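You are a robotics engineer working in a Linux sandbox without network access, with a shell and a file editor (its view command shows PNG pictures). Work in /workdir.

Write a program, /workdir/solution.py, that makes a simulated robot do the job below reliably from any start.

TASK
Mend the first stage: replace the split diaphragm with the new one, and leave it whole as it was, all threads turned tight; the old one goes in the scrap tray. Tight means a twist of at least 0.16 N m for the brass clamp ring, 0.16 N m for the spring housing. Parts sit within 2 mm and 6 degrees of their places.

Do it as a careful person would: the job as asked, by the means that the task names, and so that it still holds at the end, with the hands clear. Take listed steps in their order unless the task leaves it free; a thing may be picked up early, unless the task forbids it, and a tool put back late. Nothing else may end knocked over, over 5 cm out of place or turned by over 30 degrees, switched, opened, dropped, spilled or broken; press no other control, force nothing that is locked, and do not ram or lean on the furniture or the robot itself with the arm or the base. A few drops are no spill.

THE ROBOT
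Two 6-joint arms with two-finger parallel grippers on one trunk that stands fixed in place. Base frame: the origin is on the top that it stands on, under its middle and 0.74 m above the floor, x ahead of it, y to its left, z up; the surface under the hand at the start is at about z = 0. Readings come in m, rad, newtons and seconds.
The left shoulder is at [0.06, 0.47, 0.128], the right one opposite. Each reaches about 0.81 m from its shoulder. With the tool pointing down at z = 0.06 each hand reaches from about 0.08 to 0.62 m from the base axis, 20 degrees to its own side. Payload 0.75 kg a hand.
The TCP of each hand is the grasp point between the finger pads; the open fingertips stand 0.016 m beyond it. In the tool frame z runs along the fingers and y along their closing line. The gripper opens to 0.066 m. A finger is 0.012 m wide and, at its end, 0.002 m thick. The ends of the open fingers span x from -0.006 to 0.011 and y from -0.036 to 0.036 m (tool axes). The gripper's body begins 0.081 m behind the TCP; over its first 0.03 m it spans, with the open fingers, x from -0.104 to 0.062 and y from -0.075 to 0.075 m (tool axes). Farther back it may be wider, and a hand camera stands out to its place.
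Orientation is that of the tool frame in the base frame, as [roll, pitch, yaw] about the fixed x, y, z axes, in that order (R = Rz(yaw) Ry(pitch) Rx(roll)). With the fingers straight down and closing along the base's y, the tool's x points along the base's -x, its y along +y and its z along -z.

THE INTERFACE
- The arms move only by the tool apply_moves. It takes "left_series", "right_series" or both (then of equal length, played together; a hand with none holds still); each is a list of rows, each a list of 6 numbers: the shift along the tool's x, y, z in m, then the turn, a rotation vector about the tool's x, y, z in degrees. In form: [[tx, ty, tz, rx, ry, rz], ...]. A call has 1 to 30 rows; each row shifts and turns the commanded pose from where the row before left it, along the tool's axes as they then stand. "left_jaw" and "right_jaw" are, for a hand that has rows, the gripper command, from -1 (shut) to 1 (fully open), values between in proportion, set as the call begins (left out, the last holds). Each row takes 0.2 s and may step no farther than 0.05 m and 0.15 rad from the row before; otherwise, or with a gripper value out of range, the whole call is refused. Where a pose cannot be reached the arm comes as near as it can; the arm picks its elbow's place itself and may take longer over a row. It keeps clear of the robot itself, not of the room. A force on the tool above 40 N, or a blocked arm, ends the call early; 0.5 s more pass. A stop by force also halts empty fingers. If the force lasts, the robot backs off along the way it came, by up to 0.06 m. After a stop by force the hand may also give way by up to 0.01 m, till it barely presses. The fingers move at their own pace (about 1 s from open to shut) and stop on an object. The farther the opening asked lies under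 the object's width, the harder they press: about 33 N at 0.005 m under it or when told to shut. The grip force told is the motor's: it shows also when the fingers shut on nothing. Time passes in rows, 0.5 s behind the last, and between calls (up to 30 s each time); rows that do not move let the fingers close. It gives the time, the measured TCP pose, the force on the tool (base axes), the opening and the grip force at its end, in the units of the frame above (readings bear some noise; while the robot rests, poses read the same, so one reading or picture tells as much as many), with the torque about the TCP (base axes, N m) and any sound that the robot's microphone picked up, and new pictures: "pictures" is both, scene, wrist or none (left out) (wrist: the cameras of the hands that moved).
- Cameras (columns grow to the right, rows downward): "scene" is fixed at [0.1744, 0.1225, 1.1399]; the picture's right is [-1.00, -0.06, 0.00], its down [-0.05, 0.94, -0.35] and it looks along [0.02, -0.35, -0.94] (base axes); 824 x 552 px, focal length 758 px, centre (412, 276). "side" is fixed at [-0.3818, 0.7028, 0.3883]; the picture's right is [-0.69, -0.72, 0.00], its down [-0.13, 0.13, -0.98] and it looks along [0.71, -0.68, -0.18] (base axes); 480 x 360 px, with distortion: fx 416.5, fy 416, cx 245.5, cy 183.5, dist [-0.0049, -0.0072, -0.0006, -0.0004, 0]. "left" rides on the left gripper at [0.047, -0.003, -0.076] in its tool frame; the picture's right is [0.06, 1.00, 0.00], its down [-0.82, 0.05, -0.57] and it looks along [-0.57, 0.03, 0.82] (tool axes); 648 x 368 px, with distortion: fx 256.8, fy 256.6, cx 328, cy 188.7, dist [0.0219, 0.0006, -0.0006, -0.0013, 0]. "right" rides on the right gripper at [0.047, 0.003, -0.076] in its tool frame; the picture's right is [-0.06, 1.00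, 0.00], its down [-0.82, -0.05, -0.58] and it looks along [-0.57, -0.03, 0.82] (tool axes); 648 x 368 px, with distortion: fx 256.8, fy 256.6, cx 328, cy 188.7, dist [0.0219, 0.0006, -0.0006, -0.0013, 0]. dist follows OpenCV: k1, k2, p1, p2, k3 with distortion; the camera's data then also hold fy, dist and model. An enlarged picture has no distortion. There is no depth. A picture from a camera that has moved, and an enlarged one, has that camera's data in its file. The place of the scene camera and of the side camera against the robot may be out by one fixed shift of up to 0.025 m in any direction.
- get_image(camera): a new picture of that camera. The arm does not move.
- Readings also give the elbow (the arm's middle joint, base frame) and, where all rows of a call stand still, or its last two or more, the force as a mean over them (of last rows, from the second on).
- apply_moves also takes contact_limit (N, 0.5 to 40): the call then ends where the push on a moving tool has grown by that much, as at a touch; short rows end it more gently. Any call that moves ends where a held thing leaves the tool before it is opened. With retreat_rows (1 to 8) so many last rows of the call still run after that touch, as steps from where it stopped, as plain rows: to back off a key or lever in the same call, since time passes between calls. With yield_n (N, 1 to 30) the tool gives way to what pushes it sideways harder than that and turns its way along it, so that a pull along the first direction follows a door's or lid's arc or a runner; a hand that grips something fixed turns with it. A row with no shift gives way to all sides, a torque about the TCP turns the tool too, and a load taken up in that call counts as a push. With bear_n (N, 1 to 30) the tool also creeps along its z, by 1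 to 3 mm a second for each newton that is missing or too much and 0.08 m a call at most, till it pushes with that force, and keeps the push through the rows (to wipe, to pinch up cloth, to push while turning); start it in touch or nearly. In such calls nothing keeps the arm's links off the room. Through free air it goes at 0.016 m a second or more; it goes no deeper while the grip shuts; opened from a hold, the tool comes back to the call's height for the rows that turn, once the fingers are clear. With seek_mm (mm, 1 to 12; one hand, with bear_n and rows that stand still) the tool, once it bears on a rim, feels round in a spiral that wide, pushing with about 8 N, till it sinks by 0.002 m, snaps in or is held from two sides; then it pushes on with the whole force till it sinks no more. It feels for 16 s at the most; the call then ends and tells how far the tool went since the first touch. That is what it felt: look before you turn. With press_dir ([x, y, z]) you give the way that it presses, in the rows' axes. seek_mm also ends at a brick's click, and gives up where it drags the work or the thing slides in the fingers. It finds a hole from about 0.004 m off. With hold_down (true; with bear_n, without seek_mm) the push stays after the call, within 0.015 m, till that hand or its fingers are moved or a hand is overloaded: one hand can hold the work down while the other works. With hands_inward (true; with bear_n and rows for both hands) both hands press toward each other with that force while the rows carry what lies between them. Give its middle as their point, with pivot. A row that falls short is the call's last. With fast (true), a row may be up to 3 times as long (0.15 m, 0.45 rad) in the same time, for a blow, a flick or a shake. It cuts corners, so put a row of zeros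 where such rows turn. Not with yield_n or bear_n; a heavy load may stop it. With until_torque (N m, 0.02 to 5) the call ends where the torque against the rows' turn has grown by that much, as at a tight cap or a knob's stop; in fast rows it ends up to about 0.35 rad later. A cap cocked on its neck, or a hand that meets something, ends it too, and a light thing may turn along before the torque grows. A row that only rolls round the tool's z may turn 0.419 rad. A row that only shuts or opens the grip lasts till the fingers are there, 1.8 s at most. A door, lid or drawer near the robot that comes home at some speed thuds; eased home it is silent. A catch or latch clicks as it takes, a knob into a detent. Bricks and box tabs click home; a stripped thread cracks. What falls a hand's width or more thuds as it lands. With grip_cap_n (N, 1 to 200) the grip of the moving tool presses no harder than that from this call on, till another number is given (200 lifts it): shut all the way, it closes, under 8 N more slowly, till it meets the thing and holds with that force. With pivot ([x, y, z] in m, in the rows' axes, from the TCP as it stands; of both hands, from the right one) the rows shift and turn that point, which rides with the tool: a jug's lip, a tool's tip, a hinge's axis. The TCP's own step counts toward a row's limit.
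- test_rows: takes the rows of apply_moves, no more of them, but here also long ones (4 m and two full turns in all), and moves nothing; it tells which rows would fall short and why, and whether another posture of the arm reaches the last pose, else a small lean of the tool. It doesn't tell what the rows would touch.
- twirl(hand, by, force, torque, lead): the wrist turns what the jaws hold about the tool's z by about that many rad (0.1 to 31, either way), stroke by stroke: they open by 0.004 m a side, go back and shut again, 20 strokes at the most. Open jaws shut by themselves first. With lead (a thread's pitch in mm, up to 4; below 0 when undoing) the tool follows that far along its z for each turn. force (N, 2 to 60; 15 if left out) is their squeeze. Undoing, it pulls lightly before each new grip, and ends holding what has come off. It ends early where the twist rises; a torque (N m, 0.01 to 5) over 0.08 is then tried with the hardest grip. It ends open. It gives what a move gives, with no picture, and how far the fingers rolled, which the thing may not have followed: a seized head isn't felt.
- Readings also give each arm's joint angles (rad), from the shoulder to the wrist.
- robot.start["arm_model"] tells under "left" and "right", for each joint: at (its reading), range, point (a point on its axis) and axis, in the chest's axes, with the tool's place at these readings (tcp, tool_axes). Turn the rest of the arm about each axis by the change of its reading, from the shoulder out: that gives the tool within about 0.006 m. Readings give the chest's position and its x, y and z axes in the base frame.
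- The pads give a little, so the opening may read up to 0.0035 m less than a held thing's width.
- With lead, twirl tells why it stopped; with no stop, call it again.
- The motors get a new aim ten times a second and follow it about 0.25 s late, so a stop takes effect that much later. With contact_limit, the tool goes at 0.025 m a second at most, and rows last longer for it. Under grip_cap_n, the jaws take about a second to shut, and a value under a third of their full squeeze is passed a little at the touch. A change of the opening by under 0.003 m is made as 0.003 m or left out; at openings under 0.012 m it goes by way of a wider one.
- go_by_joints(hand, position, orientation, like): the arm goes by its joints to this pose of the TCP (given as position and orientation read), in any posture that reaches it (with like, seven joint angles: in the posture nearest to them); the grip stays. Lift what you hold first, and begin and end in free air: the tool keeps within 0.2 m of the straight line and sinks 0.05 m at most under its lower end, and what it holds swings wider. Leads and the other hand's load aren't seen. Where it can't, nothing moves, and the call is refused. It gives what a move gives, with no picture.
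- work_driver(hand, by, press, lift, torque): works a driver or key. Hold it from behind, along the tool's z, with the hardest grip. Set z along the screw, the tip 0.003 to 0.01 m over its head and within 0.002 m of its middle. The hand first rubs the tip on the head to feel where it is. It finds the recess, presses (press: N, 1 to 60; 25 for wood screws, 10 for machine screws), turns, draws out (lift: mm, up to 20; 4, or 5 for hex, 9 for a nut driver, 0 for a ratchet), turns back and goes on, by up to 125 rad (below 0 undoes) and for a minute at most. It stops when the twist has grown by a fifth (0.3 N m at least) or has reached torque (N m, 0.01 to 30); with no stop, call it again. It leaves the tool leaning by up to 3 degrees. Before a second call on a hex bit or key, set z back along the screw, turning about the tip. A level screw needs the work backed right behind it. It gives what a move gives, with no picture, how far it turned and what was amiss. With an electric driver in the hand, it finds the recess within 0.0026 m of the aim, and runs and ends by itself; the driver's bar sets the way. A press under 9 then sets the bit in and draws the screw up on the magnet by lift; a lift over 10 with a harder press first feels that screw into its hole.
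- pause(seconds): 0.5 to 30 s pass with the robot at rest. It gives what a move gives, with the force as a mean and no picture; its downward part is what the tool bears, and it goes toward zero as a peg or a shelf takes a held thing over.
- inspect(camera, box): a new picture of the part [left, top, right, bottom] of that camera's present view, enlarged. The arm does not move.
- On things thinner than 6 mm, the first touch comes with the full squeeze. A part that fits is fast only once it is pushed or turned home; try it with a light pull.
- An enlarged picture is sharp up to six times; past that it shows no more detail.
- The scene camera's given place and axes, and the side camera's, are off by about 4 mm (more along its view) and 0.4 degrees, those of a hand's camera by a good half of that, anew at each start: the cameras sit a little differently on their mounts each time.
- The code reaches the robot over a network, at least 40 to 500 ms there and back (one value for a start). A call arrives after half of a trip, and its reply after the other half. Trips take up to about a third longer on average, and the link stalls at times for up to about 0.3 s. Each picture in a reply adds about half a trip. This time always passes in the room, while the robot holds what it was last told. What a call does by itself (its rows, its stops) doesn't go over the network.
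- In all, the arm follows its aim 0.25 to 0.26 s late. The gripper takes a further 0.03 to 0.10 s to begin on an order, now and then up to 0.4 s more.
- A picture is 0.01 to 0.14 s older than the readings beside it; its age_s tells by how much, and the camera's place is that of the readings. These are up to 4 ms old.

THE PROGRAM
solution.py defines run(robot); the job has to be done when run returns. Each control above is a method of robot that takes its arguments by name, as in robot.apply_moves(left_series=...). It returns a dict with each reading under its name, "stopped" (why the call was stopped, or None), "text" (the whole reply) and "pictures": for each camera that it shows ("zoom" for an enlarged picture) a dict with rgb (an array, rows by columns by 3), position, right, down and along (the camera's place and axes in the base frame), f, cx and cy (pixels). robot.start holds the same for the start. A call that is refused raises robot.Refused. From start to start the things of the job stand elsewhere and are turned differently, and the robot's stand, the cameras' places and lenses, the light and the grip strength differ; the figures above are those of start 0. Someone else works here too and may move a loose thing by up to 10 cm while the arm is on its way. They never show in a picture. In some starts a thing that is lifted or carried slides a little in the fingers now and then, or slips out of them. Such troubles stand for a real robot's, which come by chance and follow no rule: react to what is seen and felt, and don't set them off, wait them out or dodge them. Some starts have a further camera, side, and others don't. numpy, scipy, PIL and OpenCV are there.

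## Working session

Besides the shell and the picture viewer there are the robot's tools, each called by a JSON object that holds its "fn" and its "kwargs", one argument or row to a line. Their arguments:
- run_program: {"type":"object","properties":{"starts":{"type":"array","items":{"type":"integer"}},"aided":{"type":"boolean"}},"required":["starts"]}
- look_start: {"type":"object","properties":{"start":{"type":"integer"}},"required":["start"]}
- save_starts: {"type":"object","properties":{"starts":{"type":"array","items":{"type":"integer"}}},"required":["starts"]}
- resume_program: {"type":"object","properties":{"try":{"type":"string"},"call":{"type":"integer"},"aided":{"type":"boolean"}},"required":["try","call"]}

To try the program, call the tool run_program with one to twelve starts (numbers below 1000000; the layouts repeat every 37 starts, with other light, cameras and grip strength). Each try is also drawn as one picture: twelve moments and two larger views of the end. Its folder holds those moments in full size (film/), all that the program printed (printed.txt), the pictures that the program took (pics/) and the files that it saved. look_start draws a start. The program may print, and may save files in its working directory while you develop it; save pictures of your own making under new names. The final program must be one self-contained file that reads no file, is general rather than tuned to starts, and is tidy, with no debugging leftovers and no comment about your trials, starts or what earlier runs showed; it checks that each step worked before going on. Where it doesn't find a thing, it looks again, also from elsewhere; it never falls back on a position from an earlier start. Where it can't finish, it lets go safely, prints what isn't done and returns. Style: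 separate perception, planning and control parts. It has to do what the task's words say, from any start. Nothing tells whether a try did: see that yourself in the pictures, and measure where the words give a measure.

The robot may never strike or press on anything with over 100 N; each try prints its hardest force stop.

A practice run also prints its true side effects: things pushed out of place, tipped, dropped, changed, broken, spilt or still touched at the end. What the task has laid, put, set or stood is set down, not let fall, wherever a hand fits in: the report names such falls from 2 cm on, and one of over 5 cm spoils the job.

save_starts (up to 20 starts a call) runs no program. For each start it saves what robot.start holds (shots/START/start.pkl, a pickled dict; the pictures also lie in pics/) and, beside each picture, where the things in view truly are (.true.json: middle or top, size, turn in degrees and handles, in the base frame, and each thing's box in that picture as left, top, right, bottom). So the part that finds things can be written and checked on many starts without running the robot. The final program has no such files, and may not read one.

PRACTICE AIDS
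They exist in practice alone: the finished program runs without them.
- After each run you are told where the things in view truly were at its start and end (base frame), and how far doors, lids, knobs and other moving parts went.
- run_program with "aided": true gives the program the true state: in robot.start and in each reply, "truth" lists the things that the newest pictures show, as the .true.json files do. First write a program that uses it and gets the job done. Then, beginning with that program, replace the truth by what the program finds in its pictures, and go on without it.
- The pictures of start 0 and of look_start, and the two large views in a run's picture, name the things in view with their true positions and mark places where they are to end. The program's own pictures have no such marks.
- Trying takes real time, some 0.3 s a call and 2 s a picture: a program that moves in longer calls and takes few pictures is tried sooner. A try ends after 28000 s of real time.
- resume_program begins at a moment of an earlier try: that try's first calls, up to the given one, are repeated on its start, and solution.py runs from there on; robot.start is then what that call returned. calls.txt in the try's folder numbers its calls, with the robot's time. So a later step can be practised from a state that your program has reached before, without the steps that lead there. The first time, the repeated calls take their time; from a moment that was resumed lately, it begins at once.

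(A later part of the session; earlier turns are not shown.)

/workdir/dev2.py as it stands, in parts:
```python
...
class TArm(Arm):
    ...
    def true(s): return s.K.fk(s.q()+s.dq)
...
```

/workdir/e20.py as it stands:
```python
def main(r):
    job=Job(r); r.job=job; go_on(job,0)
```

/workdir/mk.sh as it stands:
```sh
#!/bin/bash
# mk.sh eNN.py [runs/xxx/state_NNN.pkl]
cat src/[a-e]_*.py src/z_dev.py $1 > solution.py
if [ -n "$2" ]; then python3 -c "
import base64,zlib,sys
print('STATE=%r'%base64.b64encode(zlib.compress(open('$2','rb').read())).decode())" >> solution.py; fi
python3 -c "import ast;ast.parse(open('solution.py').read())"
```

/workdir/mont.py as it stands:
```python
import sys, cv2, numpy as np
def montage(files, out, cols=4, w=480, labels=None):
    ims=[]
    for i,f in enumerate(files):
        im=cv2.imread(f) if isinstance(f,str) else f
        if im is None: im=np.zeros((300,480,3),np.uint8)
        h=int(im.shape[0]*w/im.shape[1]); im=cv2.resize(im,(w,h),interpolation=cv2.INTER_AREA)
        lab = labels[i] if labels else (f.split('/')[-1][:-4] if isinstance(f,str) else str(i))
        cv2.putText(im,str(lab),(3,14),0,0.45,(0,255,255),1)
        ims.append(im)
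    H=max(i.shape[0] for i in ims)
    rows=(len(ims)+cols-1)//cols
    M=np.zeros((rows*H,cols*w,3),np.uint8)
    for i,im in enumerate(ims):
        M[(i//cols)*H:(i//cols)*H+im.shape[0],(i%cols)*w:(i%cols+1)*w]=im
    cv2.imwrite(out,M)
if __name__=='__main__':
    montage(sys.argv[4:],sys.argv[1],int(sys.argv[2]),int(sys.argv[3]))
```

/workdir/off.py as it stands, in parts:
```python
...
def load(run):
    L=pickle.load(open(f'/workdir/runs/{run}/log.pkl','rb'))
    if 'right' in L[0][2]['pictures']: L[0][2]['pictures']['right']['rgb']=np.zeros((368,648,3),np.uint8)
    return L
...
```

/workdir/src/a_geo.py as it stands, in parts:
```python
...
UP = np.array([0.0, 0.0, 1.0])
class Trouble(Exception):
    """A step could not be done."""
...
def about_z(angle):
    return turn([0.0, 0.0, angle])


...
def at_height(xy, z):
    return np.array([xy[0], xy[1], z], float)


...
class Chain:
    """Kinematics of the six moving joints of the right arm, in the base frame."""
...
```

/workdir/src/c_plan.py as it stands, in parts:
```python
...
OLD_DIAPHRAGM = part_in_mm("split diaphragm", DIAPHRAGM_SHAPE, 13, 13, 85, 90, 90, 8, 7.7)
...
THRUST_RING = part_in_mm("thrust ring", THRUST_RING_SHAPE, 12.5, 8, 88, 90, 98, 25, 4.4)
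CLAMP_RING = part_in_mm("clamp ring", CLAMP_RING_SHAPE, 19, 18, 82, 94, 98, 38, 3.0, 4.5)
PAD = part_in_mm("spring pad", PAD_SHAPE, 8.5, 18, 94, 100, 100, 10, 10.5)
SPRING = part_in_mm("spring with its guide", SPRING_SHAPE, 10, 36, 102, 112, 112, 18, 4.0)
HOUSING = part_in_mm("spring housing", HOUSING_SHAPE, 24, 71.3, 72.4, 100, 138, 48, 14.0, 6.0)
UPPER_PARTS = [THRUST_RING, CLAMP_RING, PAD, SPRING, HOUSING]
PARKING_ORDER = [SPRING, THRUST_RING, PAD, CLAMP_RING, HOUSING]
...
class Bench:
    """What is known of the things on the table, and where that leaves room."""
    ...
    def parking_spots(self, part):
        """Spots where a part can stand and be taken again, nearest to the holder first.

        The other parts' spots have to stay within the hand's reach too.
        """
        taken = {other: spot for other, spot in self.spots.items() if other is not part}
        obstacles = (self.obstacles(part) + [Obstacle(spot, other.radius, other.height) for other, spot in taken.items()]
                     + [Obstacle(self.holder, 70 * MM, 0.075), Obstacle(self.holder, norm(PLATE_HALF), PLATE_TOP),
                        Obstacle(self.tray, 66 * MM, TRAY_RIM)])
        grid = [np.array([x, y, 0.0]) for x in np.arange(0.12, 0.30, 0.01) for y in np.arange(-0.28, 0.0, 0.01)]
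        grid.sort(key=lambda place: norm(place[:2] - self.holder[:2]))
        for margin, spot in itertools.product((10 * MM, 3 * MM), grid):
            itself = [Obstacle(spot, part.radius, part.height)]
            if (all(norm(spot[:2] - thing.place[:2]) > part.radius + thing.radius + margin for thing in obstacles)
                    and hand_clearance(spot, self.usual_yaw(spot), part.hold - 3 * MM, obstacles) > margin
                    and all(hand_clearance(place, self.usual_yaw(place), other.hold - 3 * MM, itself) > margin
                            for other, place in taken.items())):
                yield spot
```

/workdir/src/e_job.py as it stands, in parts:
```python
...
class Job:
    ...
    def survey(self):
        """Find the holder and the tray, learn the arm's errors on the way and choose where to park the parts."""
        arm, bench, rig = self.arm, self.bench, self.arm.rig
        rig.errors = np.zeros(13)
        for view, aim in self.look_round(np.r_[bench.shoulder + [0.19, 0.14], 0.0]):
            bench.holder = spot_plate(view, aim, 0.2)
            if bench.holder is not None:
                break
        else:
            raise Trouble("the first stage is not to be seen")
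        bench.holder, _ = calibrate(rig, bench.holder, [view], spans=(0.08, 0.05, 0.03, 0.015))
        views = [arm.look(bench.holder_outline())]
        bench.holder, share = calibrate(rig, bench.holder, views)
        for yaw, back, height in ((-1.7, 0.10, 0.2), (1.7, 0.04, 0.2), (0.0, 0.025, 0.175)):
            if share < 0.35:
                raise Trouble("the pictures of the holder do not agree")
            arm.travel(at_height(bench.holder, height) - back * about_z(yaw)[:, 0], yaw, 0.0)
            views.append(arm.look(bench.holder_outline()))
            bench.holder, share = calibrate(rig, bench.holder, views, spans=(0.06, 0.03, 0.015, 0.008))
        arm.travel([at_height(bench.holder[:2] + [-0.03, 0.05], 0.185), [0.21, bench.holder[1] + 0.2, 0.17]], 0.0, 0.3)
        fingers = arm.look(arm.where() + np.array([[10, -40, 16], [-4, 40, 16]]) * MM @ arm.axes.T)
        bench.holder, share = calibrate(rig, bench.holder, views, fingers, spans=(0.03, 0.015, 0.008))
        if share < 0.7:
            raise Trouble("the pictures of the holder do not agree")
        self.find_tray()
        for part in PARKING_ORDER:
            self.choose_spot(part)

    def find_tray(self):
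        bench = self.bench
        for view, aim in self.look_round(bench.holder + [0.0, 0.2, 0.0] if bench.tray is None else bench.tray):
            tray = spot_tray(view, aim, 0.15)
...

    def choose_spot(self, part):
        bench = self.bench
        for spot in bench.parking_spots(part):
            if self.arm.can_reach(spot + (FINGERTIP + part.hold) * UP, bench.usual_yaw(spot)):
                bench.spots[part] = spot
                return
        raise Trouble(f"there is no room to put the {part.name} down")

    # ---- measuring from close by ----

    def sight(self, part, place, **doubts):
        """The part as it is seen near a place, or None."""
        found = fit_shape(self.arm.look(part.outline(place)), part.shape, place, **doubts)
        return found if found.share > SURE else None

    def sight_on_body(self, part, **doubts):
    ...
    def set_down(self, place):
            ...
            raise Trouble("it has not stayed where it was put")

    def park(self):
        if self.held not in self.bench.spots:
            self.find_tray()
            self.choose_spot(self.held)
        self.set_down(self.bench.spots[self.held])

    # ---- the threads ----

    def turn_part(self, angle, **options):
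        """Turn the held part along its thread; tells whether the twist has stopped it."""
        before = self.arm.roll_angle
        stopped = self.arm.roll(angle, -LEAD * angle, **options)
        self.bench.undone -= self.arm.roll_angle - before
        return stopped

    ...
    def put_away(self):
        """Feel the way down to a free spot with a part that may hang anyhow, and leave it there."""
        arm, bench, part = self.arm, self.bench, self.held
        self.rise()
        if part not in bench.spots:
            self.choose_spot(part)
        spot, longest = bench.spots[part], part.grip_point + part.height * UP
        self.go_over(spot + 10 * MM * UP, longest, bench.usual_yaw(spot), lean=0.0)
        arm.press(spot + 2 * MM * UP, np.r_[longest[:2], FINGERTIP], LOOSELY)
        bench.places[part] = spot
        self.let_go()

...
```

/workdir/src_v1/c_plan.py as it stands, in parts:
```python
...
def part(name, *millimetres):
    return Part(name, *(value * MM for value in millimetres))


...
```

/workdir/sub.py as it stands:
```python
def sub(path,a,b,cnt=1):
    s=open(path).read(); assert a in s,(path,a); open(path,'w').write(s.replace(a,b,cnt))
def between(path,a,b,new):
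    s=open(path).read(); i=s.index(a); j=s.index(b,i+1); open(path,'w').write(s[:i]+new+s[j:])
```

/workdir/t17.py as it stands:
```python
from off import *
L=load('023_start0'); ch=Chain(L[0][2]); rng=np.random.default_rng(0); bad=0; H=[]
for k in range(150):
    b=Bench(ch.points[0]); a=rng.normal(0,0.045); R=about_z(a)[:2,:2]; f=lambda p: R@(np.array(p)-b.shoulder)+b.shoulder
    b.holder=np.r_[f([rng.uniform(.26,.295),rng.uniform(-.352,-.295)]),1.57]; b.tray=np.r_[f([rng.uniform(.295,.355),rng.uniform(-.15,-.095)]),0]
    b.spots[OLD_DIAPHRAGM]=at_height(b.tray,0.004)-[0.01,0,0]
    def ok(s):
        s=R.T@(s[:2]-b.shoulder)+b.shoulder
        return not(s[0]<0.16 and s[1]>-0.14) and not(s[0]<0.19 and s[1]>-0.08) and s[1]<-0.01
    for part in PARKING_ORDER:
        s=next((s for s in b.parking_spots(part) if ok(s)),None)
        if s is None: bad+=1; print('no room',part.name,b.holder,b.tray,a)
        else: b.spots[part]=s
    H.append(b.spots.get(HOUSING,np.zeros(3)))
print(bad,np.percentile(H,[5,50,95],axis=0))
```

```bash
cd /workdir && cat src/b_see.py
```

```text
# =============================================================================
# Perception
# =============================================================================

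PLATE_HALF = np.array([72.0, 58.0]) * MM
PLATE_TOP = 17.5 * MM
TRAY_HALF = np.array([55.0, 45.0]) * MM
TRAY_RIM, TRAY_FLOOR = 22 * MM, 4 * MM
BOARD_TOP = 17 * MM
HOUSING_TOP = 143.3 * MM
HOUSING_HOLE = 3.9 * MM
FINGERTIP = 16.0 * MM
FULL_OPENING = 66.0 * MM
# One open finger's outline near its end as the camera sees it: from, to, outward (tool frame, mm).
FINGER_OUTLINE = [((8.7, 33.0, 16.0), (-0.9, 33.0, 16.0), (0, -1, 0)),
                  ((-0.9, 33.0, 16.0), (-2.8, 33.2, 10.0), (-1, 0, 0)),
                  ((8.5, 35.3, 16.0), (7.2, 40.0, 16.0), (1, 0, 0))]

RED = (1.0, 0.0, 0.0)
BRIGHT = (0.33, 0.34, 0.33)
WARM = (1.0, 0.0, -1.0)


def picture_pose(picture):
    axes = np.array([picture["right"], picture["down"], picture["along"]], float).T
    return np.array(picture["position"], float), Rotation.from_matrix(axes).as_matrix()


def sample(image, pixels):
    return map_coordinates(image, [pixels[..., 1], pixels[..., 0]], order=1, mode="nearest")


def soften(gaps, scale):
    """Residuals whose squares grow only slowly beyond scale, so that stray edges count little."""
    return np.sign(gaps) * scale * np.sqrt(np.log1p((gaps / scale) ** 2))


class Rig:
    """The arm and its camera as they truly are.

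    The errors are six joint offsets, the camera's shift and turn on its seat, and a lift.
    """

    SPREAD = np.r_[1e-5, 0.004, 0.004, 0.08, 0.08, 0.08, [2.5 * MM] * 3, [0.004] * 3, 1.5 * MM]

    def __init__(self, chain, reading):
        self.chain = chain
        tcp, axes = read_pose(reading)
        place, view = picture_pose(reading["pictures"]["right"])
        self.seat = axes.T @ (place - tcp), axes.T @ view
        self.errors = np.zeros(13)
        self.whole_view = View(reading["pictures"]["right"], self, chain.home)

    @property
    def offsets(self):
        return self.errors[:6]

    def joints_of(self, picture, seed):
        """The joint readings at which a picture was taken."""
        place, view = picture_pose(picture)
        axes = view @ self.seat[1].T
        return self.chain.inverse(place - axes @ self.seat[0], axes, seed)

    def tool(self, joints):
        tcp, axes = self.chain.forward(joints + self.offsets)
        return tcp + self.errors[12] * UP, axes

    def joints_for(self, tcp, axes, seed):
        return self.chain.inverse(tcp - self.errors[12] * UP, axes, seed + self.offsets) - self.offsets

    def camera_in_tool(self):
        return self.seat[0] + self.errors[6:9], turn(self.errors[9:12]) @ self.seat[1]

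    def camera(self, joints):
        tcp, axes = self.tool(joints)
        place, view = self.camera_in_tool()
        return tcp + axes @ place, axes @ view


def read_pose(reading):
    return (np.array(reading["right_position"], float),
            Rotation.from_euler("xyz", reading["right_orientation"]).as_matrix())


class View:
    """A picture of the hand camera, placed by the rig."""

    def __init__(self, picture, rig, seed, opening=FULL_OPENING):
        self.rgb = np.asarray(picture["rgb"], np.float32)
        self.opening = opening
        self.focal = np.array([picture["f"], picture.get("fy", picture["f"])], float)
        self.centre = np.array([picture["cx"], picture["cy"]], float) - 0.5
        self.distortion = picture.get("dist")
        self.rig = rig
        self.joints = rig.joints_of(picture, seed)
        self.place()

    def place(self):
        self.position, self.axes = self.rig.camera(self.joints)

    def from_tool(self, points):
        tcp, axes = self.rig.tool(self.joints)
        return tcp + np.asarray(points) @ axes.T

    def project(self, points):
        local = (np.asarray(points) - self.position) @ self.axes
        depth = np.maximum(local[..., 2], 1e-3)
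        x, y = local[..., 0] / depth, local[..., 1] / depth
        if self.distortion is not None:
            k1, k2, p1, p2, k3 = self.distortion
            r = np.minimum(x * x + y * y, 4.0)
            gain = 1 + r * (k1 + r * (k2 + r * k3))
            x, y = (x * gain + 2 * p1 * x * y + p2 * (r + 2 * x * x),
                    y * gain + 2 * p2 * x * y + p1 * (r + 2 * y * y))
        return np.stack([x, y], -1) * self.focal + self.centre

    def shows(self, pixels, margin=3):
        rows, columns = self.rgb.shape[:2]
        return ((pixels[..., 0] > margin) & (pixels[..., 0] < columns - 1 - margin)
                & (pixels[..., 1] > margin) & (pixels[..., 1] < rows - 1 - margin))

    def sees(self, points):
        """Which points are in the picture and not behind a finger."""
        tcp, axes = self.rig.tool(self.joints)
        eye = self.rig.camera_in_tool()[0]
        rays = (points - tcp) @ axes - eye
        to_tips = (FINGERTIP - eye[2]) / np.maximum(rays[..., 2:], 1e-6)
        to_back = (eye[0] + 10 * MM) / np.maximum(-rays[..., :1], 1e-6)
        crossing = eye + rays * np.minimum(np.minimum(to_tips, to_back), 1.0)
        hidden = (np.abs(crossing[..., 1]) > self.opening / 2 - 0.5 * MM) & (crossing[..., 0] < 10 * MM)
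        return self.shows(self.project(points)) & ~hidden

    def channel(self, mix):
        return self.rgb @ np.array(mix, np.float32)

    def lightness(self):
        return np.log(self.channel(BRIGHT) + 12.0)

    def warmth(self):
        """About 0.35 on wood, 0 on white and grey, and -0.2 on the holder's plate."""
        return self.channel(WARM) / (self.rgb[..., 0] + self.rgb[..., 2] + 20.0)

    def normals(self, points, along, outward):
        """Pixels of an outline's points and its outward normals in the picture."""
        pixels = self.project(points)
        tangent = self.project(points + 1e-5 * along) - pixels
        normal = np.stack([tangent[:, 1], -tangent[:, 0]], -1)
        normal /= np.linalg.norm(normal, axis=1, keepdims=True) + 1e-12
        side = np.sum((self.project(points + 1e-5 * outward) - pixels) * normal, axis=1)
        return pixels, normal * np.where(side < 0, -1.0, 1.0)[:, None]

    def trace(self, image, pixels, normals, span):
        """Where the image rises most steeply along each normal, within span (an angle)."""
        reach = max(span * self.focal[0], 2.5)
        steps = np.arange(-reach - 2, reach + 2, 0.2)
        profile = sample(image, pixels[:, None] + steps[None, :, None] * normals[:, None])
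        slope = gaussian_filter1d(profile, 5, axis=1, order=1)[:, 10:-10] * 5
        best = slope.argmax(axis=1)
        edges = pixels + steps[10:-10][best][:, None] * normals
        inside = (best > 0) & (best < slope.shape[1] - 1) & self.shows(edges)
        return edges, np.where(inside, slope.max(axis=1), 0.0)

    def from_above(self, image, low, high, z, cell):
        """The image spread on a level plane, and which of its cells are in view."""
        x, y = np.meshgrid(np.arange(low[0], high[0], cell), np.arange(low[1], high[1], cell), indexing="ij")
        points = np.stack([x, y, np.full_like(x, z)], -1)
        return sample(image, self.project(points)), self.sees(points), points


class Edges:
    """Edge points found in a view, with the model points that they belong to."""

    def __init__(self, view, model, edges, normals, good):
        self.view, self.model = view, model[good]
        self.edges, self.normals, self.good = edges[good], normals[good], good

    def misfit(self, points):
        """Distances of the placed model points from their edges, in mrad."""
        gap = np.sum((self.view.project(points) - self.edges) * self.normals, axis=1)
        return 1e3 * gap / self.view.focal[0]


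def on_holder(holder, points):
    """Points of the holder's own frame in the base frame; holder is (x, y, yaw)."""
    return points @ about_z(holder[2]).T + [holder[0], holder[1], 0.0]


def ring_points(radius, z, count=72, arc=np.pi, middle=0.0):
    """Points of a level circle about the z axis, and their outward directions."""
    angles = middle + arc * np.linspace(-1, 1, count, endpoint=False)
    outward = np.stack([np.cos(angles), np.sin(angles), np.zeros(count)], -1)
    return radius * outward + z * UP, outward


def spot_rectangle(view, likeness, half, z, near, reach):
    """(x, y, yaw) and score of the level rectangle that best covers where likeness is 1, not -1."""
    cell, size = 3 * MM, reach + norm(half) + 20 * MM
    values, seen, points = view.from_above(likeness, near[:2] - size, near[:2] + size, z, cell)
    values = np.where(seen, values, 0.0).astype(np.float32)
    allowed = np.linalg.norm(points[..., :2] - near[:2], axis=-1) < reach
    u, v = np.meshgrid(*[np.arange(-38, 39) * cell] * 2, indexing="ij")
    best = (None, -1.0)
    for yaw in np.arange(0, np.pi, 0.06):
        c, s = np.cos(yaw), np.sin(yaw)
        out = np.maximum(abs(c * u + s * v) - half[0], abs(c * v - s * u) - half[1])
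        inner, outer = (out < 0) & (out > -25 * MM), (out > 0) & (out < 18 * MM)
        stencil = (inner / inner.sum() - outer / outer.sum()).astype(np.float32)
        score = cv2.filter2D(values, -1, stencil, borderType=cv2.BORDER_CONSTANT)
        score -= cv2.filter2D(-seen.astype(np.float32), -1, stencil, borderType=cv2.BORDER_CONSTANT)
        peak = np.unravel_index(np.where(allowed, score, -2.0).argmax(), score.shape)
        if score[peak] > best[1]:
            best = (np.r_[points[peak][:2], yaw], float(score[peak]))
    return best


def spot_plate(view, near, reach):
    """Rough (x, y, yaw) of the holder, whose plate is bluish, or None."""
    bluish = np.where(view.channel(BRIGHT) > 150, -1.0, np.clip((0.12 - view.warmth()) / 0.2, -1.0, 1.0))
    holder, score = spot_rectangle(view, bluish, PLATE_HALF, PLATE_TOP, near, reach)
    return holder if score > 0.75 else None


def spot_tray(view, near, reach):
    """(x, y, yaw) of the red tray, or None."""
    red, green, blue = np.moveaxis(view.rgb + 8.0, -1, 0)
    redness = np.clip(np.log(red * blue / green ** 2) / 0.2 - 1.8, -1.0, 1.0)
    tray, score = spot_rectangle(view, redness, TRAY_HALF, 0.75 * TRAY_RIM, near, reach)
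    return tray if score > 0.9 else None


def spot_blue_disc(view, near, reach):
    """Rough place of the blue diaphragm near a place of about its height, or None."""
    cell = 1 * MM
    red, _, blue = np.moveaxis(view.rgb + 10.0, -1, 0)
    values, seen, points = view.from_above(np.log(blue / red), near[:2] - reach, near[:2] + reach, near[2], cell)
    values = np.where(seen, np.clip(values / 0.2 - 2.8, -1.0, 1.0), -1.0).astype(np.float32)
    out = np.hypot(*np.meshgrid(*[np.arange(-24, 25) * cell] * 2))
    disc, around = (out > 7 * MM) & (out < 12 * MM), (out > 16 * MM) & (out < 24 * MM)
    score = cv2.filter2D(values, -1, (disc / disc.sum() - around / around.sum()).astype(np.float32))
    peak = np.unravel_index(score.argmax(), score.shape)
    return points[peak] if score[peak] > 1.1 else None


def plate_edges(view, holder, span):
    """The plate's upper edges, where they stand against the wood."""
    spread = np.linspace(-0.9, 0.9, 30)[:, None]
    sides = np.array([[1.0, 0, 0], [-1.0, 0, 0], [0, 1.0, 0], [0, -1.0, 0]])
    half = np.r_[PLATE_HALF, 0.0]
    model = np.vstack([(side + spread * np.cross(UP, side)) * half + PLATE_TOP * UP for side in sides])
    points = on_holder(holder, model)
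    outward = np.repeat(sides, len(spread), axis=0) @ about_z(holder[2]).T
    pixels, normals = view.normals(points, np.cross(UP, outward), outward)
    edges, strength = view.trace(view.channel(WARM), pixels, normals, span)
    beside = normals * max(2.5, 0.008 * view.focal[0])
    warmth = view.warmth()
    good = ((strength > 3) & (sample(warmth, edges - beside) < 0.0) & (sample(warmth, edges + beside) > 0.12)
            & (np.sum((view.position - points) * outward, axis=1) < span * 0.2))
    return Edges(view, model, edges, normals, good)


def housing_edges(view, holder, span):
    """The rim of the black hole in the housing's top."""
    model, outward = ring_points(HOUSING_HOLE, HOUSING_TOP, 40)
    outward = outward @ about_z(holder[2]).T
    pixels, normals = view.normals(on_holder(holder, model), np.cross(UP, outward), outward)
    edges, strength = view.trace(view.lightness(), pixels, normals, span)
    return Edges(view, model, edges, normals, strength > 0.05)


def finger_edges(view, span):
    """The outlines of the two open fingertips against a lighter ground."""
    model, along, outward = [], [], []
    for side in (-1.0, 1.0):
        for start, end, out in FINGER_OUTLINE:
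            start, end, out = (np.array(v) * [1.0, side, 1.0] * MM for v in (start, end, out))
            for share in np.linspace(0.15, 0.85, 12):
                model.append(start + share * (end - start))
                along.append((end - start) / norm(end - start))
                outward.append(out / MM)
    model = np.array(model)
    axes = view.rig.tool(view.joints)[1]
    pixels, normals = view.normals(view.from_tool(model), np.array(along) @ axes.T, np.array(outward) @ axes.T)
    edges, strength = view.trace(np.log(view.channel(RED) + 30.0), pixels, normals, span)
    return Edges(view, model, edges, normals, strength > 0.05)


def calibrate(rig, holder, views, finger_view=None, spans=(0.02, 0.01)):
    """Fit the rig's errors and the holder's place to views of the closed first stage.

    Returns the holder's place and the share of the expected edge points that fit.
    """
    everything = views + ([finger_view] if finger_view else [])
    for span in spans:
        for view in everything:
            view.place()
        fixed = [plate_edges(view, holder, span) for view in views]
        if span < 0.035:
            fixed += [housing_edges(view, holder, span) for view in views]
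        fingers = [finger_edges(finger_view, span)] if finger_view else []

        def gaps(values):
            rig.errors = values[:13]
            for view in everything:
                view.place()
            parts = [found.misfit(on_holder(values[13:], found.model)) for found in fixed]
            parts += [found.misfit(found.view.from_tool(found.model)) for found in fingers] * 2
            return np.concatenate(parts)

        def costs(values):
            return np.r_[soften(gaps(values), 100 * span) / (250 * span), values[:13] / Rig.SPREAD]

        values = least_squares(costs, np.r_[rig.errors, holder], max_nfev=25,
                               x_scale=np.r_[Rig.SPREAD, 0.02, 0.02, 0.1]).x
        fitting, holder = np.sum(np.abs(gaps(values)) < 2.5), values[13:]
    return holder, fitting / (110.0 * len(views) + 144 * len(fingers))


def follow_holder(view, holder, spans=(0.04, 0.015, 0.008)):
    """The holder's place by its plate's edges, and how many edge points bear it out."""
    for span in spans:
        found = plate_edges(view, holder, span)

        def gaps(values):
            return found.misfit(on_holder(values, found.model))

        before = holder
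        holder = least_squares(lambda v: np.r_[soften(gaps(v), 100 * span), (v - before) / [0.02, 0.02, 0.2]],
                               holder, x_scale=[0.01, 0.01, 0.1], max_nfev=25).x
    return holder, int(np.sum(np.abs(gaps(holder)) < 2.5))


class Shape:
    """A round part as the camera sees it, in mm from the middle of its underside.

    Its circles are (radius, height); its solids, which may hide them, (bore, radius, from, to).
    """

    COUNT = 72

    def __init__(self, circles, solids):
        self.solids = np.array(solids) * MM
        self.points = np.array([ring_points(radius * MM, z * MM, self.COUNT)[0] for radius, z in circles])

    def placed(self, place, tilt=(0.0, 0.0)):
        return place + self.points @ turn([tilt[0], tilt[1], 0.0]).T

    def hides(self, place, points, eye):
        hidden = np.zeros(points.shape[:-1], bool)
        for bore, radius, low, high in self.solids:
            for z in place[2] + np.linspace(low, high, 6):
                share = (z - points[..., 2:]) / (eye[2] - points[..., 2:])
                out = np.linalg.norm((points + share * (eye - points) - place)[..., :2], axis=-1)
                hidden |= (share[..., 0] > 0.002) & (out > bore) & (out < radius)
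        return hidden


BODY_SHAPE = Shape([(13.65, 88.9), (15.2, 90), (20.15, 83), (21.15, 81), (22.6, 74.1)],
                   [(13.8, 15.1, 82, 88.8), (0, 20, 74, 81)])
DIAPHRAGM_SHAPE = Shape([(13.15, 2.3), (6.55, 2.4), (4.55, 11.6), (3.72, 12.5)],
                        [(0, 13.0, 0, 2.1), (0, 4.4, 2.3, 11.5)])
THRUST_RING_SHAPE = Shape([(13.1, 7.3), (9.55, 7.3), (12.5, 7.9), (10.15, 7.9), (13.1, 0.5), (9.55, 0.5)],
                          [(9.7, 12.95, 0.4, 7.3)])
CLAMP_RING_SHAPE = Shape([(10.55, 17.85), (18.6, 18.1), (10.6, 14.8)],
                         [(10.7, 18.4, 14.9, 17.9), (15, 19.5, 0, 16.5)])
PAD_SHAPE = Shape([(8.85, 7.45), (5.15, 16.5), (4.13, 17.5), (8.87, 0.2)],
                  [(0, 8.7, 0, 7.3), (0, 5, 7.5, 16.3)])
SPRING_SHAPE = Shape([(10.07, 35.2), (9.05, 36.2), (10.05, 27.7)],
                     [(0, 9.9, 27.8, 35), (0, 9.3, 0, 27.8)])
HOUSING_SHAPE = Shape([(3.9, 71.3), (12.85, 71.3), (15.1, 69.2)],
                      [(0, 24, 0, 24), (0, 20, 24, 45), (0, 14.8, 45, 69)])


class EdgeMap:
    """How sharply a view's colours change, and which way."""

    def __init__(self, view, blur):
        down, right = np.gradient(cv2.GaussianBlur(view.rgb, (0, 0), blur) * 2.5 * blur, axis=(0, 1))
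        self.tensor = np.stack([right * right, right * down, down * down], -1).mean(axis=2).astype(np.float32)

    def response(self, pixels, normals):
        """From 0 up: how clearly an edge with these normals runs through these pixels."""
        flat = pixels.reshape(-1, pixels.shape[-2], 2).astype(np.float32)
        values = np.concatenate([cv2.remap(self.tensor, flat[first:first + 30000], None, cv2.INTER_LINEAR)
                                 for first in range(0, len(flat), 30000)])
        xx, xy, yy = np.moveaxis(values.reshape(pixels.shape[:-1] + (3,)), -1, 0)
        across = xx * normals[..., 0] ** 2 + 2 * xy * normals[..., 0] * normals[..., 1] + yy * normals[..., 1] ** 2
        return np.log(np.maximum((across + 9.0) / (3 * np.abs(xx + yy - across) + 9.0), 1.0))


def circle_normals(pixels):
    along = np.roll(pixels, -1, -2) - np.roll(pixels, 1, -2)
    return along[..., ::-1] * [1.0, -1.0] / (np.linalg.norm(along, axis=-1, keepdims=True) + 1e-9)


@dataclass
class Sighting:
    place: np.ndarray
    tilt: np.ndarray
    share: float         # of the expected edges that were seen


def in_sight(view, shape, place, others):
    points = shape.placed(place)
    visible = view.sees(points)
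    for other, where in [(shape, place)] + list(others):
        visible &= ~other.hides(where, points, view.position)
    return visible


def search_shape(view, shape, place, shifts, blur, others=(), every=1):
    """Scores of the shape at each shift from a place; blur is a length at that place."""
    visible = in_sight(view, shape, place, others)[:, ::every]
    edges = EdgeMap(view, max(0.8, blur * view.focal[0] / norm(view.position - place)))
    scores = []
    for some in np.array_split(shifts, len(shifts) // 2000 + 1):
        pixels = view.project(some[:, None, None] + shape.placed(place)[:, ::every])
        scores.append((np.minimum(edges.response(pixels, circle_normals(pixels)), 3.5) * visible).sum(axis=(1, 2)))
    return np.concatenate(scores) / max(visible.sum(), 30)


def lattice(reach, step, ray=UP, depths=(0.0,)):
    across = np.arange(-reach, reach + step / 2, step)
    return np.array([[x, y, 0.0] + depth * ray for x in across for y in across for depth in depths])


def spot_standing(view, shape, places):
    """The few among these places at which a part of this shape most clearly seems to stand."""
    places = places[view.sees(places)]
    tiles = np.unique(np.floor(places / 0.04), axis=0, return_inverse=True)[1].ravel()
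    scores = np.zeros(len(places))
    for tile in np.unique(tiles):
        some = places[tiles == tile]
        middle = some.mean(axis=0)
        scores[tiles == tile] = search_shape(view, shape, middle, some - middle, 1.0 * MM, every=2)
    best = []
    while len(best) < 3 and np.any(scores > 0.5):
        best.append(places[scores.argmax()])
        scores[np.linalg.norm(places - best[-1], axis=1) < 15 * MM] = 0.0
    return best


def fit_shape(view, shape, guess, reach=6 * MM, doubt=0.7 * MM, sway=0.01, others=(), tilt=(0.0, 0.0)):
    """Find a part near a guess, whose height is known to within doubt and its tilt to within sway."""
    ray = (view.position - guess) / (view.position - guess)[2]
    place = guess
    for span, step, depths in ((reach, 0.5 * MM, (0.0,) if doubt < MM else np.linspace(-2, 2, 5) * doubt),
                               (0.6 * MM, 0.15 * MM, np.linspace(-1, 1, 5) * doubt)):
        shifts = lattice(span, step, ray, depths)
        scores = search_shape(view, shape, place, shifts, 0.6 * step, others)
        place = place + shifts[(scores - 0.03 * ((place[2] + shifts[:, 2] - guess[2]) / doubt) ** 2).argmax()]
    edges, pose = EdgeMap(view, 1.1), np.r_[place, tilt]
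    prior, spread = np.r_[guess[2], tilt], np.array([doubt, sway, sway])
    for span in (4.0, 2.5, 1.5):
        pixels = view.project(shape.placed(pose[:3], pose[3:]))
        normals, steps = circle_normals(pixels), np.arange(-span - 1, span + 1.1, 0.2)
        profile = edges.response(pixels + steps[:, None, None, None] * normals, normals)
        profile = gaussian_filter1d(profile, 3, axis=0)
        best, visible = profile.argmax(axis=0), in_sight(view, shape, pose[:3], others)
        good = visible & (profile.max(axis=0) > 0.7) & (np.abs(steps[best]) <= span)
        found, weight = pixels + steps[best][..., None] * normals, 2.0 * np.sqrt(16 / max(good.sum(), 16))

        def costs(values):
            gaps = np.sum((view.project(shape.placed(values[:3], values[3:])) - found) * normals, axis=-1)
            return np.r_[weight * soften(gaps[good], 0.4 * span), (values[2:] - prior) / spread]

        pose = least_squares(costs, pose, x_scale=[MM, MM, MM, 0.05, 0.05], max_nfev=15).x
    return Sighting(pose[:3], pose[3:], good.sum() / max(visible.sum(), 40))
```

```bash
cd /workdir && cat sub.py off.py fails.sh o.sh && python3 - <<'E'
from sub import *
sub('src/c_plan.py',"for x in np.arange(0.12, 0.30, 0.01) for y in np.arange(-0.28, 0.0, 0.01)]","for x in np.arange(0.12, 0.33, 0.01) for y in np.arange(-0.28, 0.06, 0.01)]")
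sub('t17.py',"return not(s[0]<0.16 and s[1]>-0.14) and not(s[0]<0.19 and s[1]>-0.08) and s[1]<-0.01","return not(s[0]<0.15 and s[1]>-0.16) and not(s[0]<0.16 and s[1]>-0.11) and not(s[0]<0.19 and s[1]>-0.065) and s[1]<0.05 and (s[0]<0.28 or s[1]<0.02)")
E
python3 t17.py
```

```text
def sub(path,a,b,cnt=1):
    s=open(path).read(); assert a in s,(path,a); open(path,'w').write(s.replace(a,b,cnt))
def between(path,a,b,new):
    s=open(path).read(); i=s.index(a); j=s.index(b,i+1); open(path,'w').write(s[:i]+new+s[j:])
# offline helpers on top of src
import pickle,sys,glob,time
exec(''.join(open(f).read() for f in sorted(glob.glob('/workdir/src/[a-e]_*.py'))))
np.set_printoptions(precision=3, suppress=True, linewidth=170)
from mont import montage
def load(run):
    L=pickle.load(open(f'/workdir/runs/{run}/log.pkl','rb'))
    if 'right' in L[0][2]['pictures']: L[0][2]['pictures']['right']['rgb']=np.zeros((368,648,3),np.uint8)
    return L
def pic(run,L,i):
    P=L[i][2]['pictures']; name=list(P)[0]; d=dict(P[name]); d['rgb']=cv2.imread(f'/workdir/runs/{run}/c{i:03d}_{name}.png')[:,:,::-1]; return d
def seedq(L,i):
    while 'right_joint angles' not in L[i][2]: i-=1
    return np.array(L[i][2]['right_joint angles'])[Chain.MOVING]
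def wid(L,i):
    while 'right_gripper_width' not in L[i][2]: i-=1
    return L[i][2]['right_gripper_width']
def getview(run,L,i,rig): return View(pic(run,L,i),rig,seedq(L,i),wid(L,i))
def draw(im,uv,col=(0,255,0),s=1,r=12):
    for u in np.asarray(uv).reshape(-1,2):
        if np.all(np.abs(u)<5000): cv2.circle(im,(int((u[0]+.5)*s*16-8),int((u[1]+.5)*s*16-8)),r,col,-1,cv2.LINE_AA,4)
def bgr(v,s=1):
    im=np.clip(v.rgb[:,:,::-1],0,255).astype(np.uint8).copy()
    return cv2.resize(im,None,fx=s,fy=s,interpolation=cv2.INTER_CUBIC) if s!=1 else im
def hit(v,uv,z):
    n=(np.asarray(uv,float)-v.centre)/v.focal
    if v.distortion is not None: n=cv2.undistortPoints(n.reshape(-1,1,2),np.eye(3),np.array(v.distortion,float)).reshape(n.shape)
    d=np.concatenate([n,np.ones(n.shape[:-1]+(1,))],-1)@v.axes.T
    return v.position+d*((z-v.position[2])/d[...,2:3])
def truth(r): return {t['name']:t for t in r.get('truth',[])}
def rig_of(L):
    ch=Chain(L[0][2]); return Rig(ch,L[0][2])
def view_at(run,L,i,rig):
    rig.errors=L[i][2]['rig'].copy(); return getview(run,L,i,rig)
#!/bin/bash
# fails.sh RUN N : last N lines before the traceback of each failed start
for d in runs/$1_start*; do if grep -q Traceback $d/out.txt; then echo "--- $d"; grep -v "^  File\|^    \|^\[{" $d/out.txt | sed 's/stopped in row/STOP row/; s/(right hand)//; s/; the commanded pose.*//' | grep -B${2:-3} -A1 Traceback | grep -v Traceback | cut -c1-${W:-170}; fi; done
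#!/bin/bash
d=${D:-$(ls -td runs/*/ | head -1)}; echo $d; grep -v "^  File\|^    " $d/out.txt | sed 's/stopped in row/STOP row/; s/(right hand)//; s/; the commanded pose.*//' | cut -c1-${W:-165}
no room spring housing [ 0.261 -0.291  1.57 ] [ 0.293 -0.095  0.   ] 0.03304114182834178
no room spring housing [ 0.251 -0.279  1.57 ] [ 0.304 -0.098  0.   ] 0.08780512849845518
no room spring housing [ 0.256 -0.295  1.57 ] [ 0.278 -0.12   0.   ] 0.07006850800522324
no room spring housing [ 0.256 -0.34   1.57 ] [ 0.281 -0.103  0.   ] 0.043943719380868926
4 [[ 0.16  -0.11   0.   ]
 [ 0.23  -0.06   0.   ]
 [ 0.305  0.     0.   ]]
```

```bash
cd /workdir && python3 - <<'E'
from sub import *
sub('t17.py',"print('no room',part.name,b.holder,b.tray,a)","print('no room',part.name,b.holder,b.tray,a,{p.name[:8]:s[:2].round(2).tolist() for p,s in b.spots.items()})")
E
python3 t17.py; python3 - <<'E'
import json,glob
for s in sorted(glob.glob('/workdir/shots/*'),key=lambda s:int(s.split('/')[-1])):
    T={}
    for f in glob.glob(s+'/pics/*.true.json'):
        d=json.load(open(f)); d=d if isinstance(d,list) else d.get('things',d)
        for t in d: T[t['name']]=t
    if s.endswith('/0'): print({n:(t.get('centre'),t.get('size')) for n,t in T.items()})
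E
```

```text
no room spring housing [ 0.261 -0.291  1.57 ] [ 0.293 -0.095  0.   ] 0.03304114182834178 {'split di': [0.28, -0.1], 'spring w': [0.15, -0.14], 'thrust r': [0.18, -0.02], 'spring p': [0.17, -0.1], 'clamp ri': [0.26, 0.01]}
no room spring housing [ 0.251 -0.279  1.57 ] [ 0.304 -0.098  0.   ] 0.08780512849845518 {'split di': [0.29, -0.1], 'spring w': [0.17, -0.11], 'thrust r': [0.17, -0.06], 'spring p': [0.21, -0.02], 'clamp ri': [0.29, 0.01]}
no room spring housing [ 0.256 -0.295  1.57 ] [ 0.278 -0.12   0.   ] 0.07006850800522324 {'split di': [0.27, -0.12], 'spring w': [0.26, -0.02], 'thrust r': [0.18, -0.02], 'spring p': [0.15, -0.14], 'clamp ri': [0.26, 0.03]}
no room spring housing [ 0.256 -0.34   1.57 ] [ 0.281 -0.103  0.   ] 0.043943719380868926 {'split di': [0.27, -0.1], 'spring w': [0.12, -0.23], 'thrust r': [0.18, -0.17], 'spring p': [0.16, -0.12], 'clamp ri': [0.26, 0.0]}
4 [[ 0.16  -0.11   0.   ]
 [ 0.23  -0.06   0.   ]
 [ 0.305  0.     0.   ]]
{'first stage body': ([0.273, -0.318, 0.045], [0.144, 0.116, 0.09]), 'new diaphragm': ([0.281, -0.492, 0.023], [0.026, 0.026, 0.013]), 'spring housing': ([0.273, -0.318, 0.108], [0.048, 0.048, 0.071]), 'reducer scrap': (None, [0.104, 0.084]), 'orange towel': ([0.248, 0.31, 0.019], None), 'first stage leaflet': ([0.485, -0.27, 0.133], [0.42, 0.193, 0.265]), 'new part board': ([0.278, -0.49, 0.009], [0.09, 0.09, 0.017])}
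```

```bash
cd /workdir && cat > t18.py <<'E'
from off import *
from multiprocessing import Pool
L=load('023_start0'); ch=Chain(L[0][2])
orders={'cur':PARKING_ORDER,'rev':PARKING_ORDER[::-1],'h1':[HOUSING,SPRING,THRUST_RING,PAD,CLAMP_RING],'h2':[SPRING,HOUSING,THRUST_RING,PAD,CLAMP_RING],'h3':[SPRING,PAD,HOUSING,THRUST_RING,CLAMP_RING]}
def one(k):
    rng=np.random.default_rng(k); out={}
    a=rng.normal(0,0.04); R=about_z(a)[:2,:2]; sh=ch.points[0][:2]; f=lambda p: R@(np.array(p)-sh)+sh
    holder=np.r_[f([rng.uniform(.26,.295),rng.uniform(-.352,-.295)]),1.57]; tray=np.r_[f([rng.uniform(.295,.355),rng.uniform(-.15,-.095)]),0]
    def ok(s):
        s=R.T@(s[:2]-sh)+sh
        return not(s[0]<0.15 and s[1]>-0.16) and not(s[0]<0.16 and s[1]>-0.11) and not(s[0]<0.19 and s[1]>-0.065) and s[1]<0.05 and (s[0]<0.28 or s[1]<0.02)
    for n,order in orders.items():
        b=Bench(ch.points[0]); b.holder=holder; b.tray=tray; b.spots[OLD_DIAPHRAGM]=at_height(b.tray,0.004)-[0.01,0,0]; bad=0
        for part in order:
            s=next((s for s in b.parking_spots(part) if ok(s)),None)
            if s is None: bad=1; break
            b.spots[part]=s
        out[n]=(bad,[b.spots.get(p,np.full(3,np.nan))[1] for p in UPPER_PARTS])
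    return out
with Pool(8) as p: R=p.map(one,range(240))
for n in orders: print(n,sum(r[n][0] for r in R),'both',sum(r[n][0] and r['cur'][0] for r in R),np.nanmean([r[n][1] for r in R],axis=0))
E
nproc; time python3 t18.py
```

```text
2
cur 1 both 1 [-0.211 -0.124 -0.169 -0.253 -0.061]
rev 0 both 0 [-0.073 -0.158 -0.117 -0.039 -0.257]
h1 0 both 0 [-0.111 -0.032 -0.079 -0.158 -0.257]
h2 0 both 0 [-0.099 -0.023 -0.062 -0.253 -0.189]
h3 1 both 0 [-0.061 -0.028 -0.207 -0.253 -0.147]
real	1m13.943s
user	2m25.774s
sys	0m0.199s
```

```bash
cd /workdir && python3 - <<'E'
from sub import *
sub('src/e_job.py',"""        self.find_tray()
        for part in PARKING_ORDER:
            self.choose_spot(part)
""","""        self.find_tray()
        for order in (PARKING_ORDER, PARKING_ORDER[::-1]):
            bench.spots = {OLD_DIAPHRAGM: bench.spots[OLD_DIAPHRAGM]}
            if all(self.choose_spot(part) for part in order):
                return
        raise Trouble("there is no room to put the parts down")
""")
sub('src/e_job.py',"""    def choose_spot(self, part):
        bench = self.bench
""","""    def choose_spot(self, part):
        \"\"\"Settle where a part is to be put down; tells whether there is such a spot.\"\"\"
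        bench = self.bench
""")
sub('src/e_job.py',"""                bench.spots[part] = spot
                return
        raise Trouble(f"there is no room to put the {part.name} down")
""","""                bench.spots[part] = spot
                return True
        return False

    def spot_for(self, part):
        if part not in self.bench.spots:
            self.find_tray()
        if part not in self.bench.spots and not self.choose_spot(part):
            raise Trouble("there is no room to put it down")
        return self.bench.spots[part]
""")
between('src/e_job.py',"    def park(self):","    # ---- the threads","""    def park(self):
        self.set_down(self.spot_for(self.held))

""")
sub('src/e_job.py',"""        if part not in bench.spots:
            self.choose_spot(part)
        spot, longest = bench.spots[part], part.grip_point + part.height * UP
""","""        spot, longest = self.spot_for(part), part.grip_point + part.height * UP
""")
E
./mk.sh e20.py && echo ok
```

```text
ok
```

{"fn": "run_program", "kwargs": {
  "starts": [4,6,7,10,11,12],
  "aided": true
}}

```text
start 4: the program ran to its end; ended at 716 s after 487 calls; force stops 0; side effects: none; picture: runs/027_start4/film.png
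truly, at the start (base frame, m): first stage body middle [0.268, -0.306, 0.045], turned -88.0 degrees; new diaphragm middle [0.317, -0.534, 0.023], turned -112.0 degrees; spring housing middle [0.268, -0.306, 0.108], turned -88.0 degrees; reducer scrap top [0.315, -0.132, 0.004], turned -84.0 degrees; first stage leaflet middle [0.512, -0.342, 0.133], turned -83.0 degrees; orange towel middle [0.247, 0.31, 0.019], its own corners [[0.218, 0.262, 0.003], [0.162, 0.346, 0.003], [0.197, 0.359, 0.04], [0.371, 0.226, 0.003]], 36% lying open; new part board middle [0.313, -0.533, 0.009], turned -112.0 degrees; scrap tray middle [0.315, -0.132, 0.011], turned -84.0 degrees
truly, at the end (base frame, m): first stage body middle [0.261, -0.306, 0.045], turned -84.0 degrees; new diaphragm middle [0.261, -0.306, 0.091], turned 17.0 degrees; spring housing middle [0.261, -0.306, 0.108], turned 150.0 degrees; split diaphragm middle [0.306, -0.13, 0.01], turned -31.0 degrees; reducer scrap top [0.315, -0.132, 0.004], turned -84.0 degrees; first stage leaflet middle [0.512, -0.342, 0.133], turned -83.0 degrees; scrap tray middle [0.315, -0.132, 0.011], turned -84.0 degrees; new part board middle [0.312, -0.533, 0.009], turned -112.0 degrees; orange towel middle [0.247, 0.31, 0.019], its own corners [[0.218, 0.262, 0.003], [0.162, 0.346, 0.003], [0.197, 0.359, 0.04], [0.371, 0.226, 0.003]], 36% lying open

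start 6: the program ran to its end; ended at 792 s after 493 calls; force stops 0; side effects: none; picture: runs/027_start6/film.png
truly, at the start (base frame, m): first stage body middle [0.278, -0.3, 0.045], turned -110.0 degrees; new diaphragm middle [0.309, -0.493, 0.023], turned -101.0 degrees; spring housing middle [0.278, -0.3, 0.108], turned -110.0 degrees; reducer scrap top [0.303, -0.123, 0.004], turned -87.0 degrees; first stage leaflet middle [0.502, -0.268, 0.133], turned -95.0 degrees; orange towel middle [0.248, 0.31, 0.019], its own corners [[0.218, 0.262, 0.003], [0.162, 0.346, 0.003], [0.197, 0.359, 0.04], [0.371, 0.225, 0.003]], 36% lying open; new part board middle [0.305, -0.492, 0.009], turned -101.0 degrees; scrap tray middle [0.303, -0.123, 0.011], turned -87.0 degrees
truly, at the end (base frame, m): first stage body middle [0.274, -0.304, 0.045], turned -111.0 degrees; new diaphragm middle [0.273, -0.305, 0.091], turned 23.0 degrees; spring housing middle [0.274, -0.304, 0.108], turned 124.0 degrees; split diaphragm middle [0.289, -0.123, 0.01], turned -57.0 degrees; reducer scrap top [0.303, -0.123, 0.004], turned -87.0 degrees; first stage leaflet middle [0.502, -0.268, 0.133], turned -95.0 degrees; scrap tray middle [0.303, -0.123, 0.011], turned -87.0 degrees; new part board middle [0.305, -0.492, 0.009], turned -101.0 degrees; orange towel middle [0.248, 0.31, 0.019], its own corners [[0.218, 0.262, 0.003], [0.162, 0.346, 0.003], [0.197, 0.359, 0.04], [0.371, 0.225, 0.003]], 36% lying open

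start 7: the program ran to its end; ended at 740 s after 476 calls; force stops 0; side effects: none; picture: runs/027_start7/film.png
truly, at the start (base frame, m): first stage body middle [0.273, -0.298, 0.045], turned -99.0 degrees; new diaphragm middle [0.295, -0.514, 0.023], turned -59.0 degrees; spring housing middle [0.273, -0.298, 0.108], turned -99.0 degrees; reducer scrap top [0.31, -0.14, 0.004], turned -90.0 degrees; first stage leaflet middle [0.483, -0.297, 0.133], turned -95.0 degrees; scrap tray middle [0.31, -0.14, 0.011], turned -90.0 degrees; orange towel middle [0.248, 0.31, 0.019], its own corners [[0.218, 0.262, 0.003], [0.162, 0.346, 0.003], [0.197, 0.359, 0.04], [0.371, 0.225, 0.003]], 36% lying open; new part board middle [0.292, -0.516, 0.009], turned -59.0 degrees
truly, at the end (base frame, m): first stage body middle [0.27, -0.304, 0.045], turned -102.0 degrees; spring housing middle [0.27, -0.304, 0.108], turned 136.0 degrees; split diaphragm middle [0.297, -0.139, 0.01], turned -46.0 degrees; reducer scrap top [0.31, -0.14, 0.004], turned -90.0 degrees; first stage leaflet middle [0.483, -0.297, 0.133], turned -95.0 degrees; scrap tray middle [0.31, -0.14, 0.011], turned -90.0 degrees; new part board middle [0.292, -0.516, 0.009], turned -59.0 degrees; orange towel middle [0.248, 0.31, 0.019], its own corners [[0.218, 0.262, 0.003], [0.162, 0.346, 0.003], [0.197, 0.359, 0.04], [0.371, 0.225, 0.003]], 36% lying open

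start 10: the program ran to its end; ended at 774 s after 545 calls; force stops 1, the hardest at 40 N; side effects: none; picture: runs/027_start10/film.png
truly, at the start (base frame, m): first stage body middle [0.279, -0.309, 0.045], turned -96.0 degrees; new diaphragm middle [0.285, -0.506, 0.023], turned -102.0 degrees; spring housing middle [0.279, -0.309, 0.108], turned -96.0 degrees; reducer scrap top [0.306, -0.134, 0.004], turned -91.0 degrees; new part board middle [0.281, -0.505, 0.009], turned -102.0 degrees; orange towel middle [0.247, 0.31, 0.019], its own corners [[0.218, 0.262, 0.003], [0.162, 0.346, 0.003], [0.197, 0.359, 0.04], [0.371, 0.226, 0.003]], 36% lying open; first stage leaflet middle [0.472, -0.287, 0.133], turned -91.0 degrees
truly, at the end (base frame, m): first stage body middle [0.278, -0.309, 0.045], turned -96.0 degrees; new diaphragm middle [0.279, -0.308, 0.091], turned 24.0 degrees; white thrust ring middle [0.279, -0.309, 0.092], turned -95.0 degrees; black spring pad middle [0.279, -0.308, 0.103], turned -99.0 degrees; main spring middle [0.279, -0.308, 0.116], turned -96.0 degrees; red spring guide middle [0.279, -0.308, 0.131], turned -96.0 degrees; brass clamp ring middle [0.278, -0.309, 0.091], turned 170.0 degrees; spring housing middle [0.055, -0.083, 0.023], turned 38.0 degrees; split diaphragm middle [0.296, -0.135, 0.01], turned -42.0 degrees; reducer scrap top [0.306, -0.134, 0.004], turned -91.0 degrees; first stage leaflet middle [0.472, -0.287, 0.133], turned -91.0 degrees; scrap tray middle [0.306, -0.134, 0.011], turned -91.0 degrees; orange towel middle [0.247, 0.31, 0.019], its own corners [[0.218, 0.262, 0.003], [0.162, 0.346, 0.003], [0.197, 0.359, 0.04], [0.371, 0.226, 0.003]], 36% lying open; new part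 board middle [0.281, -0.505, 0.009], turned -102.0 degrees

start 11: the program ran to its end; ended at 840 s after 480 calls; force stops 0; side effects: none; picture: runs/027_start11/film.png
truly, at the start (base frame, m): first stage body middle [0.265, -0.334, 0.045], turned -99.0 degrees; new diaphragm middle [0.295, -0.504, 0.023], turned -87.0 degrees; spring housing middle [0.265, -0.334, 0.108], turned -99.0 degrees; reducer scrap top [0.304, -0.104, 0.004], turned -90.0 degrees; first stage leaflet middle [0.479, -0.359, 0.133], turned -88.0 degrees; orange towel middle [0.247, 0.31, 0.019], its own corners [[0.218, 0.262, 0.003], [0.162, 0.346, 0.003], [0.197, 0.359, 0.04], [0.371, 0.226, 0.003]], 36% lying open; new part board middle [0.291, -0.504, 0.009], turned -87.0 degrees
truly, at the end (base frame, m): first stage body middle [0.264, -0.335, 0.045], turned -99.0 degrees; new diaphragm middle [0.264, -0.335, 0.091], turned 34.0 degrees; spring housing middle [0.264, -0.335, 0.108], turned 144.0 degrees; split diaphragm middle [0.294, -0.104, 0.01], turned -42.0 degrees; reducer scrap top [0.304, -0.104, 0.004], turned -90.0 degrees; first stage leaflet middle [0.479, -0.359, 0.133], turned -88.0 degrees; new part board middle [0.291, -0.504, 0.009], turned -87.0 degrees; scrap tray middle [0.304, -0.104, 0.011], turned -90.0 degrees; orange towel middle [0.247, 0.31, 0.019], its own corners [[0.218, 0.262, 0.003], [0.162, 0.346, 0.003], [0.197, 0.359, 0.04], [0.371, 0.226, 0.003]], 36% lying open

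start 12: the program ran to its end; ended at 931 s after 526 calls; force stops 0; side effects: none; picture: runs/027_start12/film.png
truly, at the start (base frame, m): first stage body middle [0.271, -0.309, 0.045], turned -69.0 degrees; new diaphragm middle [0.304, -0.534, 0.023], turned -108.0 degrees; spring housing middle [0.271, -0.309, 0.108], turned -69.0 degrees; reducer scrap top [0.306, -0.128, 0.004], turned -91.0 degrees; orange towel middle [0.247, 0.31, 0.019], its own corners [[0.218, 0.262, 0.003], [0.162, 0.346, 0.003], [0.197, 0.359, 0.04], [0.371, 0.226, 0.003]], 36% lying open; first stage leaflet middle [0.48, -0.306, 0.133], turned -89.0 degrees; new part board middle [0.3, -0.532, 0.009], turned -108.0 degrees; scrap tray middle [0.306, -0.128, 0.011], turned -91.0 degrees
truly, at the end (base frame, m): first stage body middle [0.267, -0.31, 0.045], turned -68.0 degrees; new diaphragm middle [0.268, -0.309, 0.091], turned 20.0 degrees; spring housing middle [0.267, -0.31, 0.108], turned 165.0 degrees; split diaphragm middle [0.298, -0.128, 0.01], turned -15.0 degrees; reducer scrap top [0.307, -0.128, 0.004], turned -91.0 degrees; first stage leaflet middle [0.48, -0.306, 0.133], turned -89.0 degrees; scrap tray middle [0.307, -0.128, 0.011], turned -91.0 degrees; new part board middle [0.3, -0.532, 0.009], turned -108.0 degrees; orange towel middle [0.247, 0.31, 0.019], its own corners [[0.218, 0.262, 0.003], [0.162, 0.346, 0.003], [0.197, 0.359, 0.04], [0.371, 0.226, 0.003]], 36% lying open
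```

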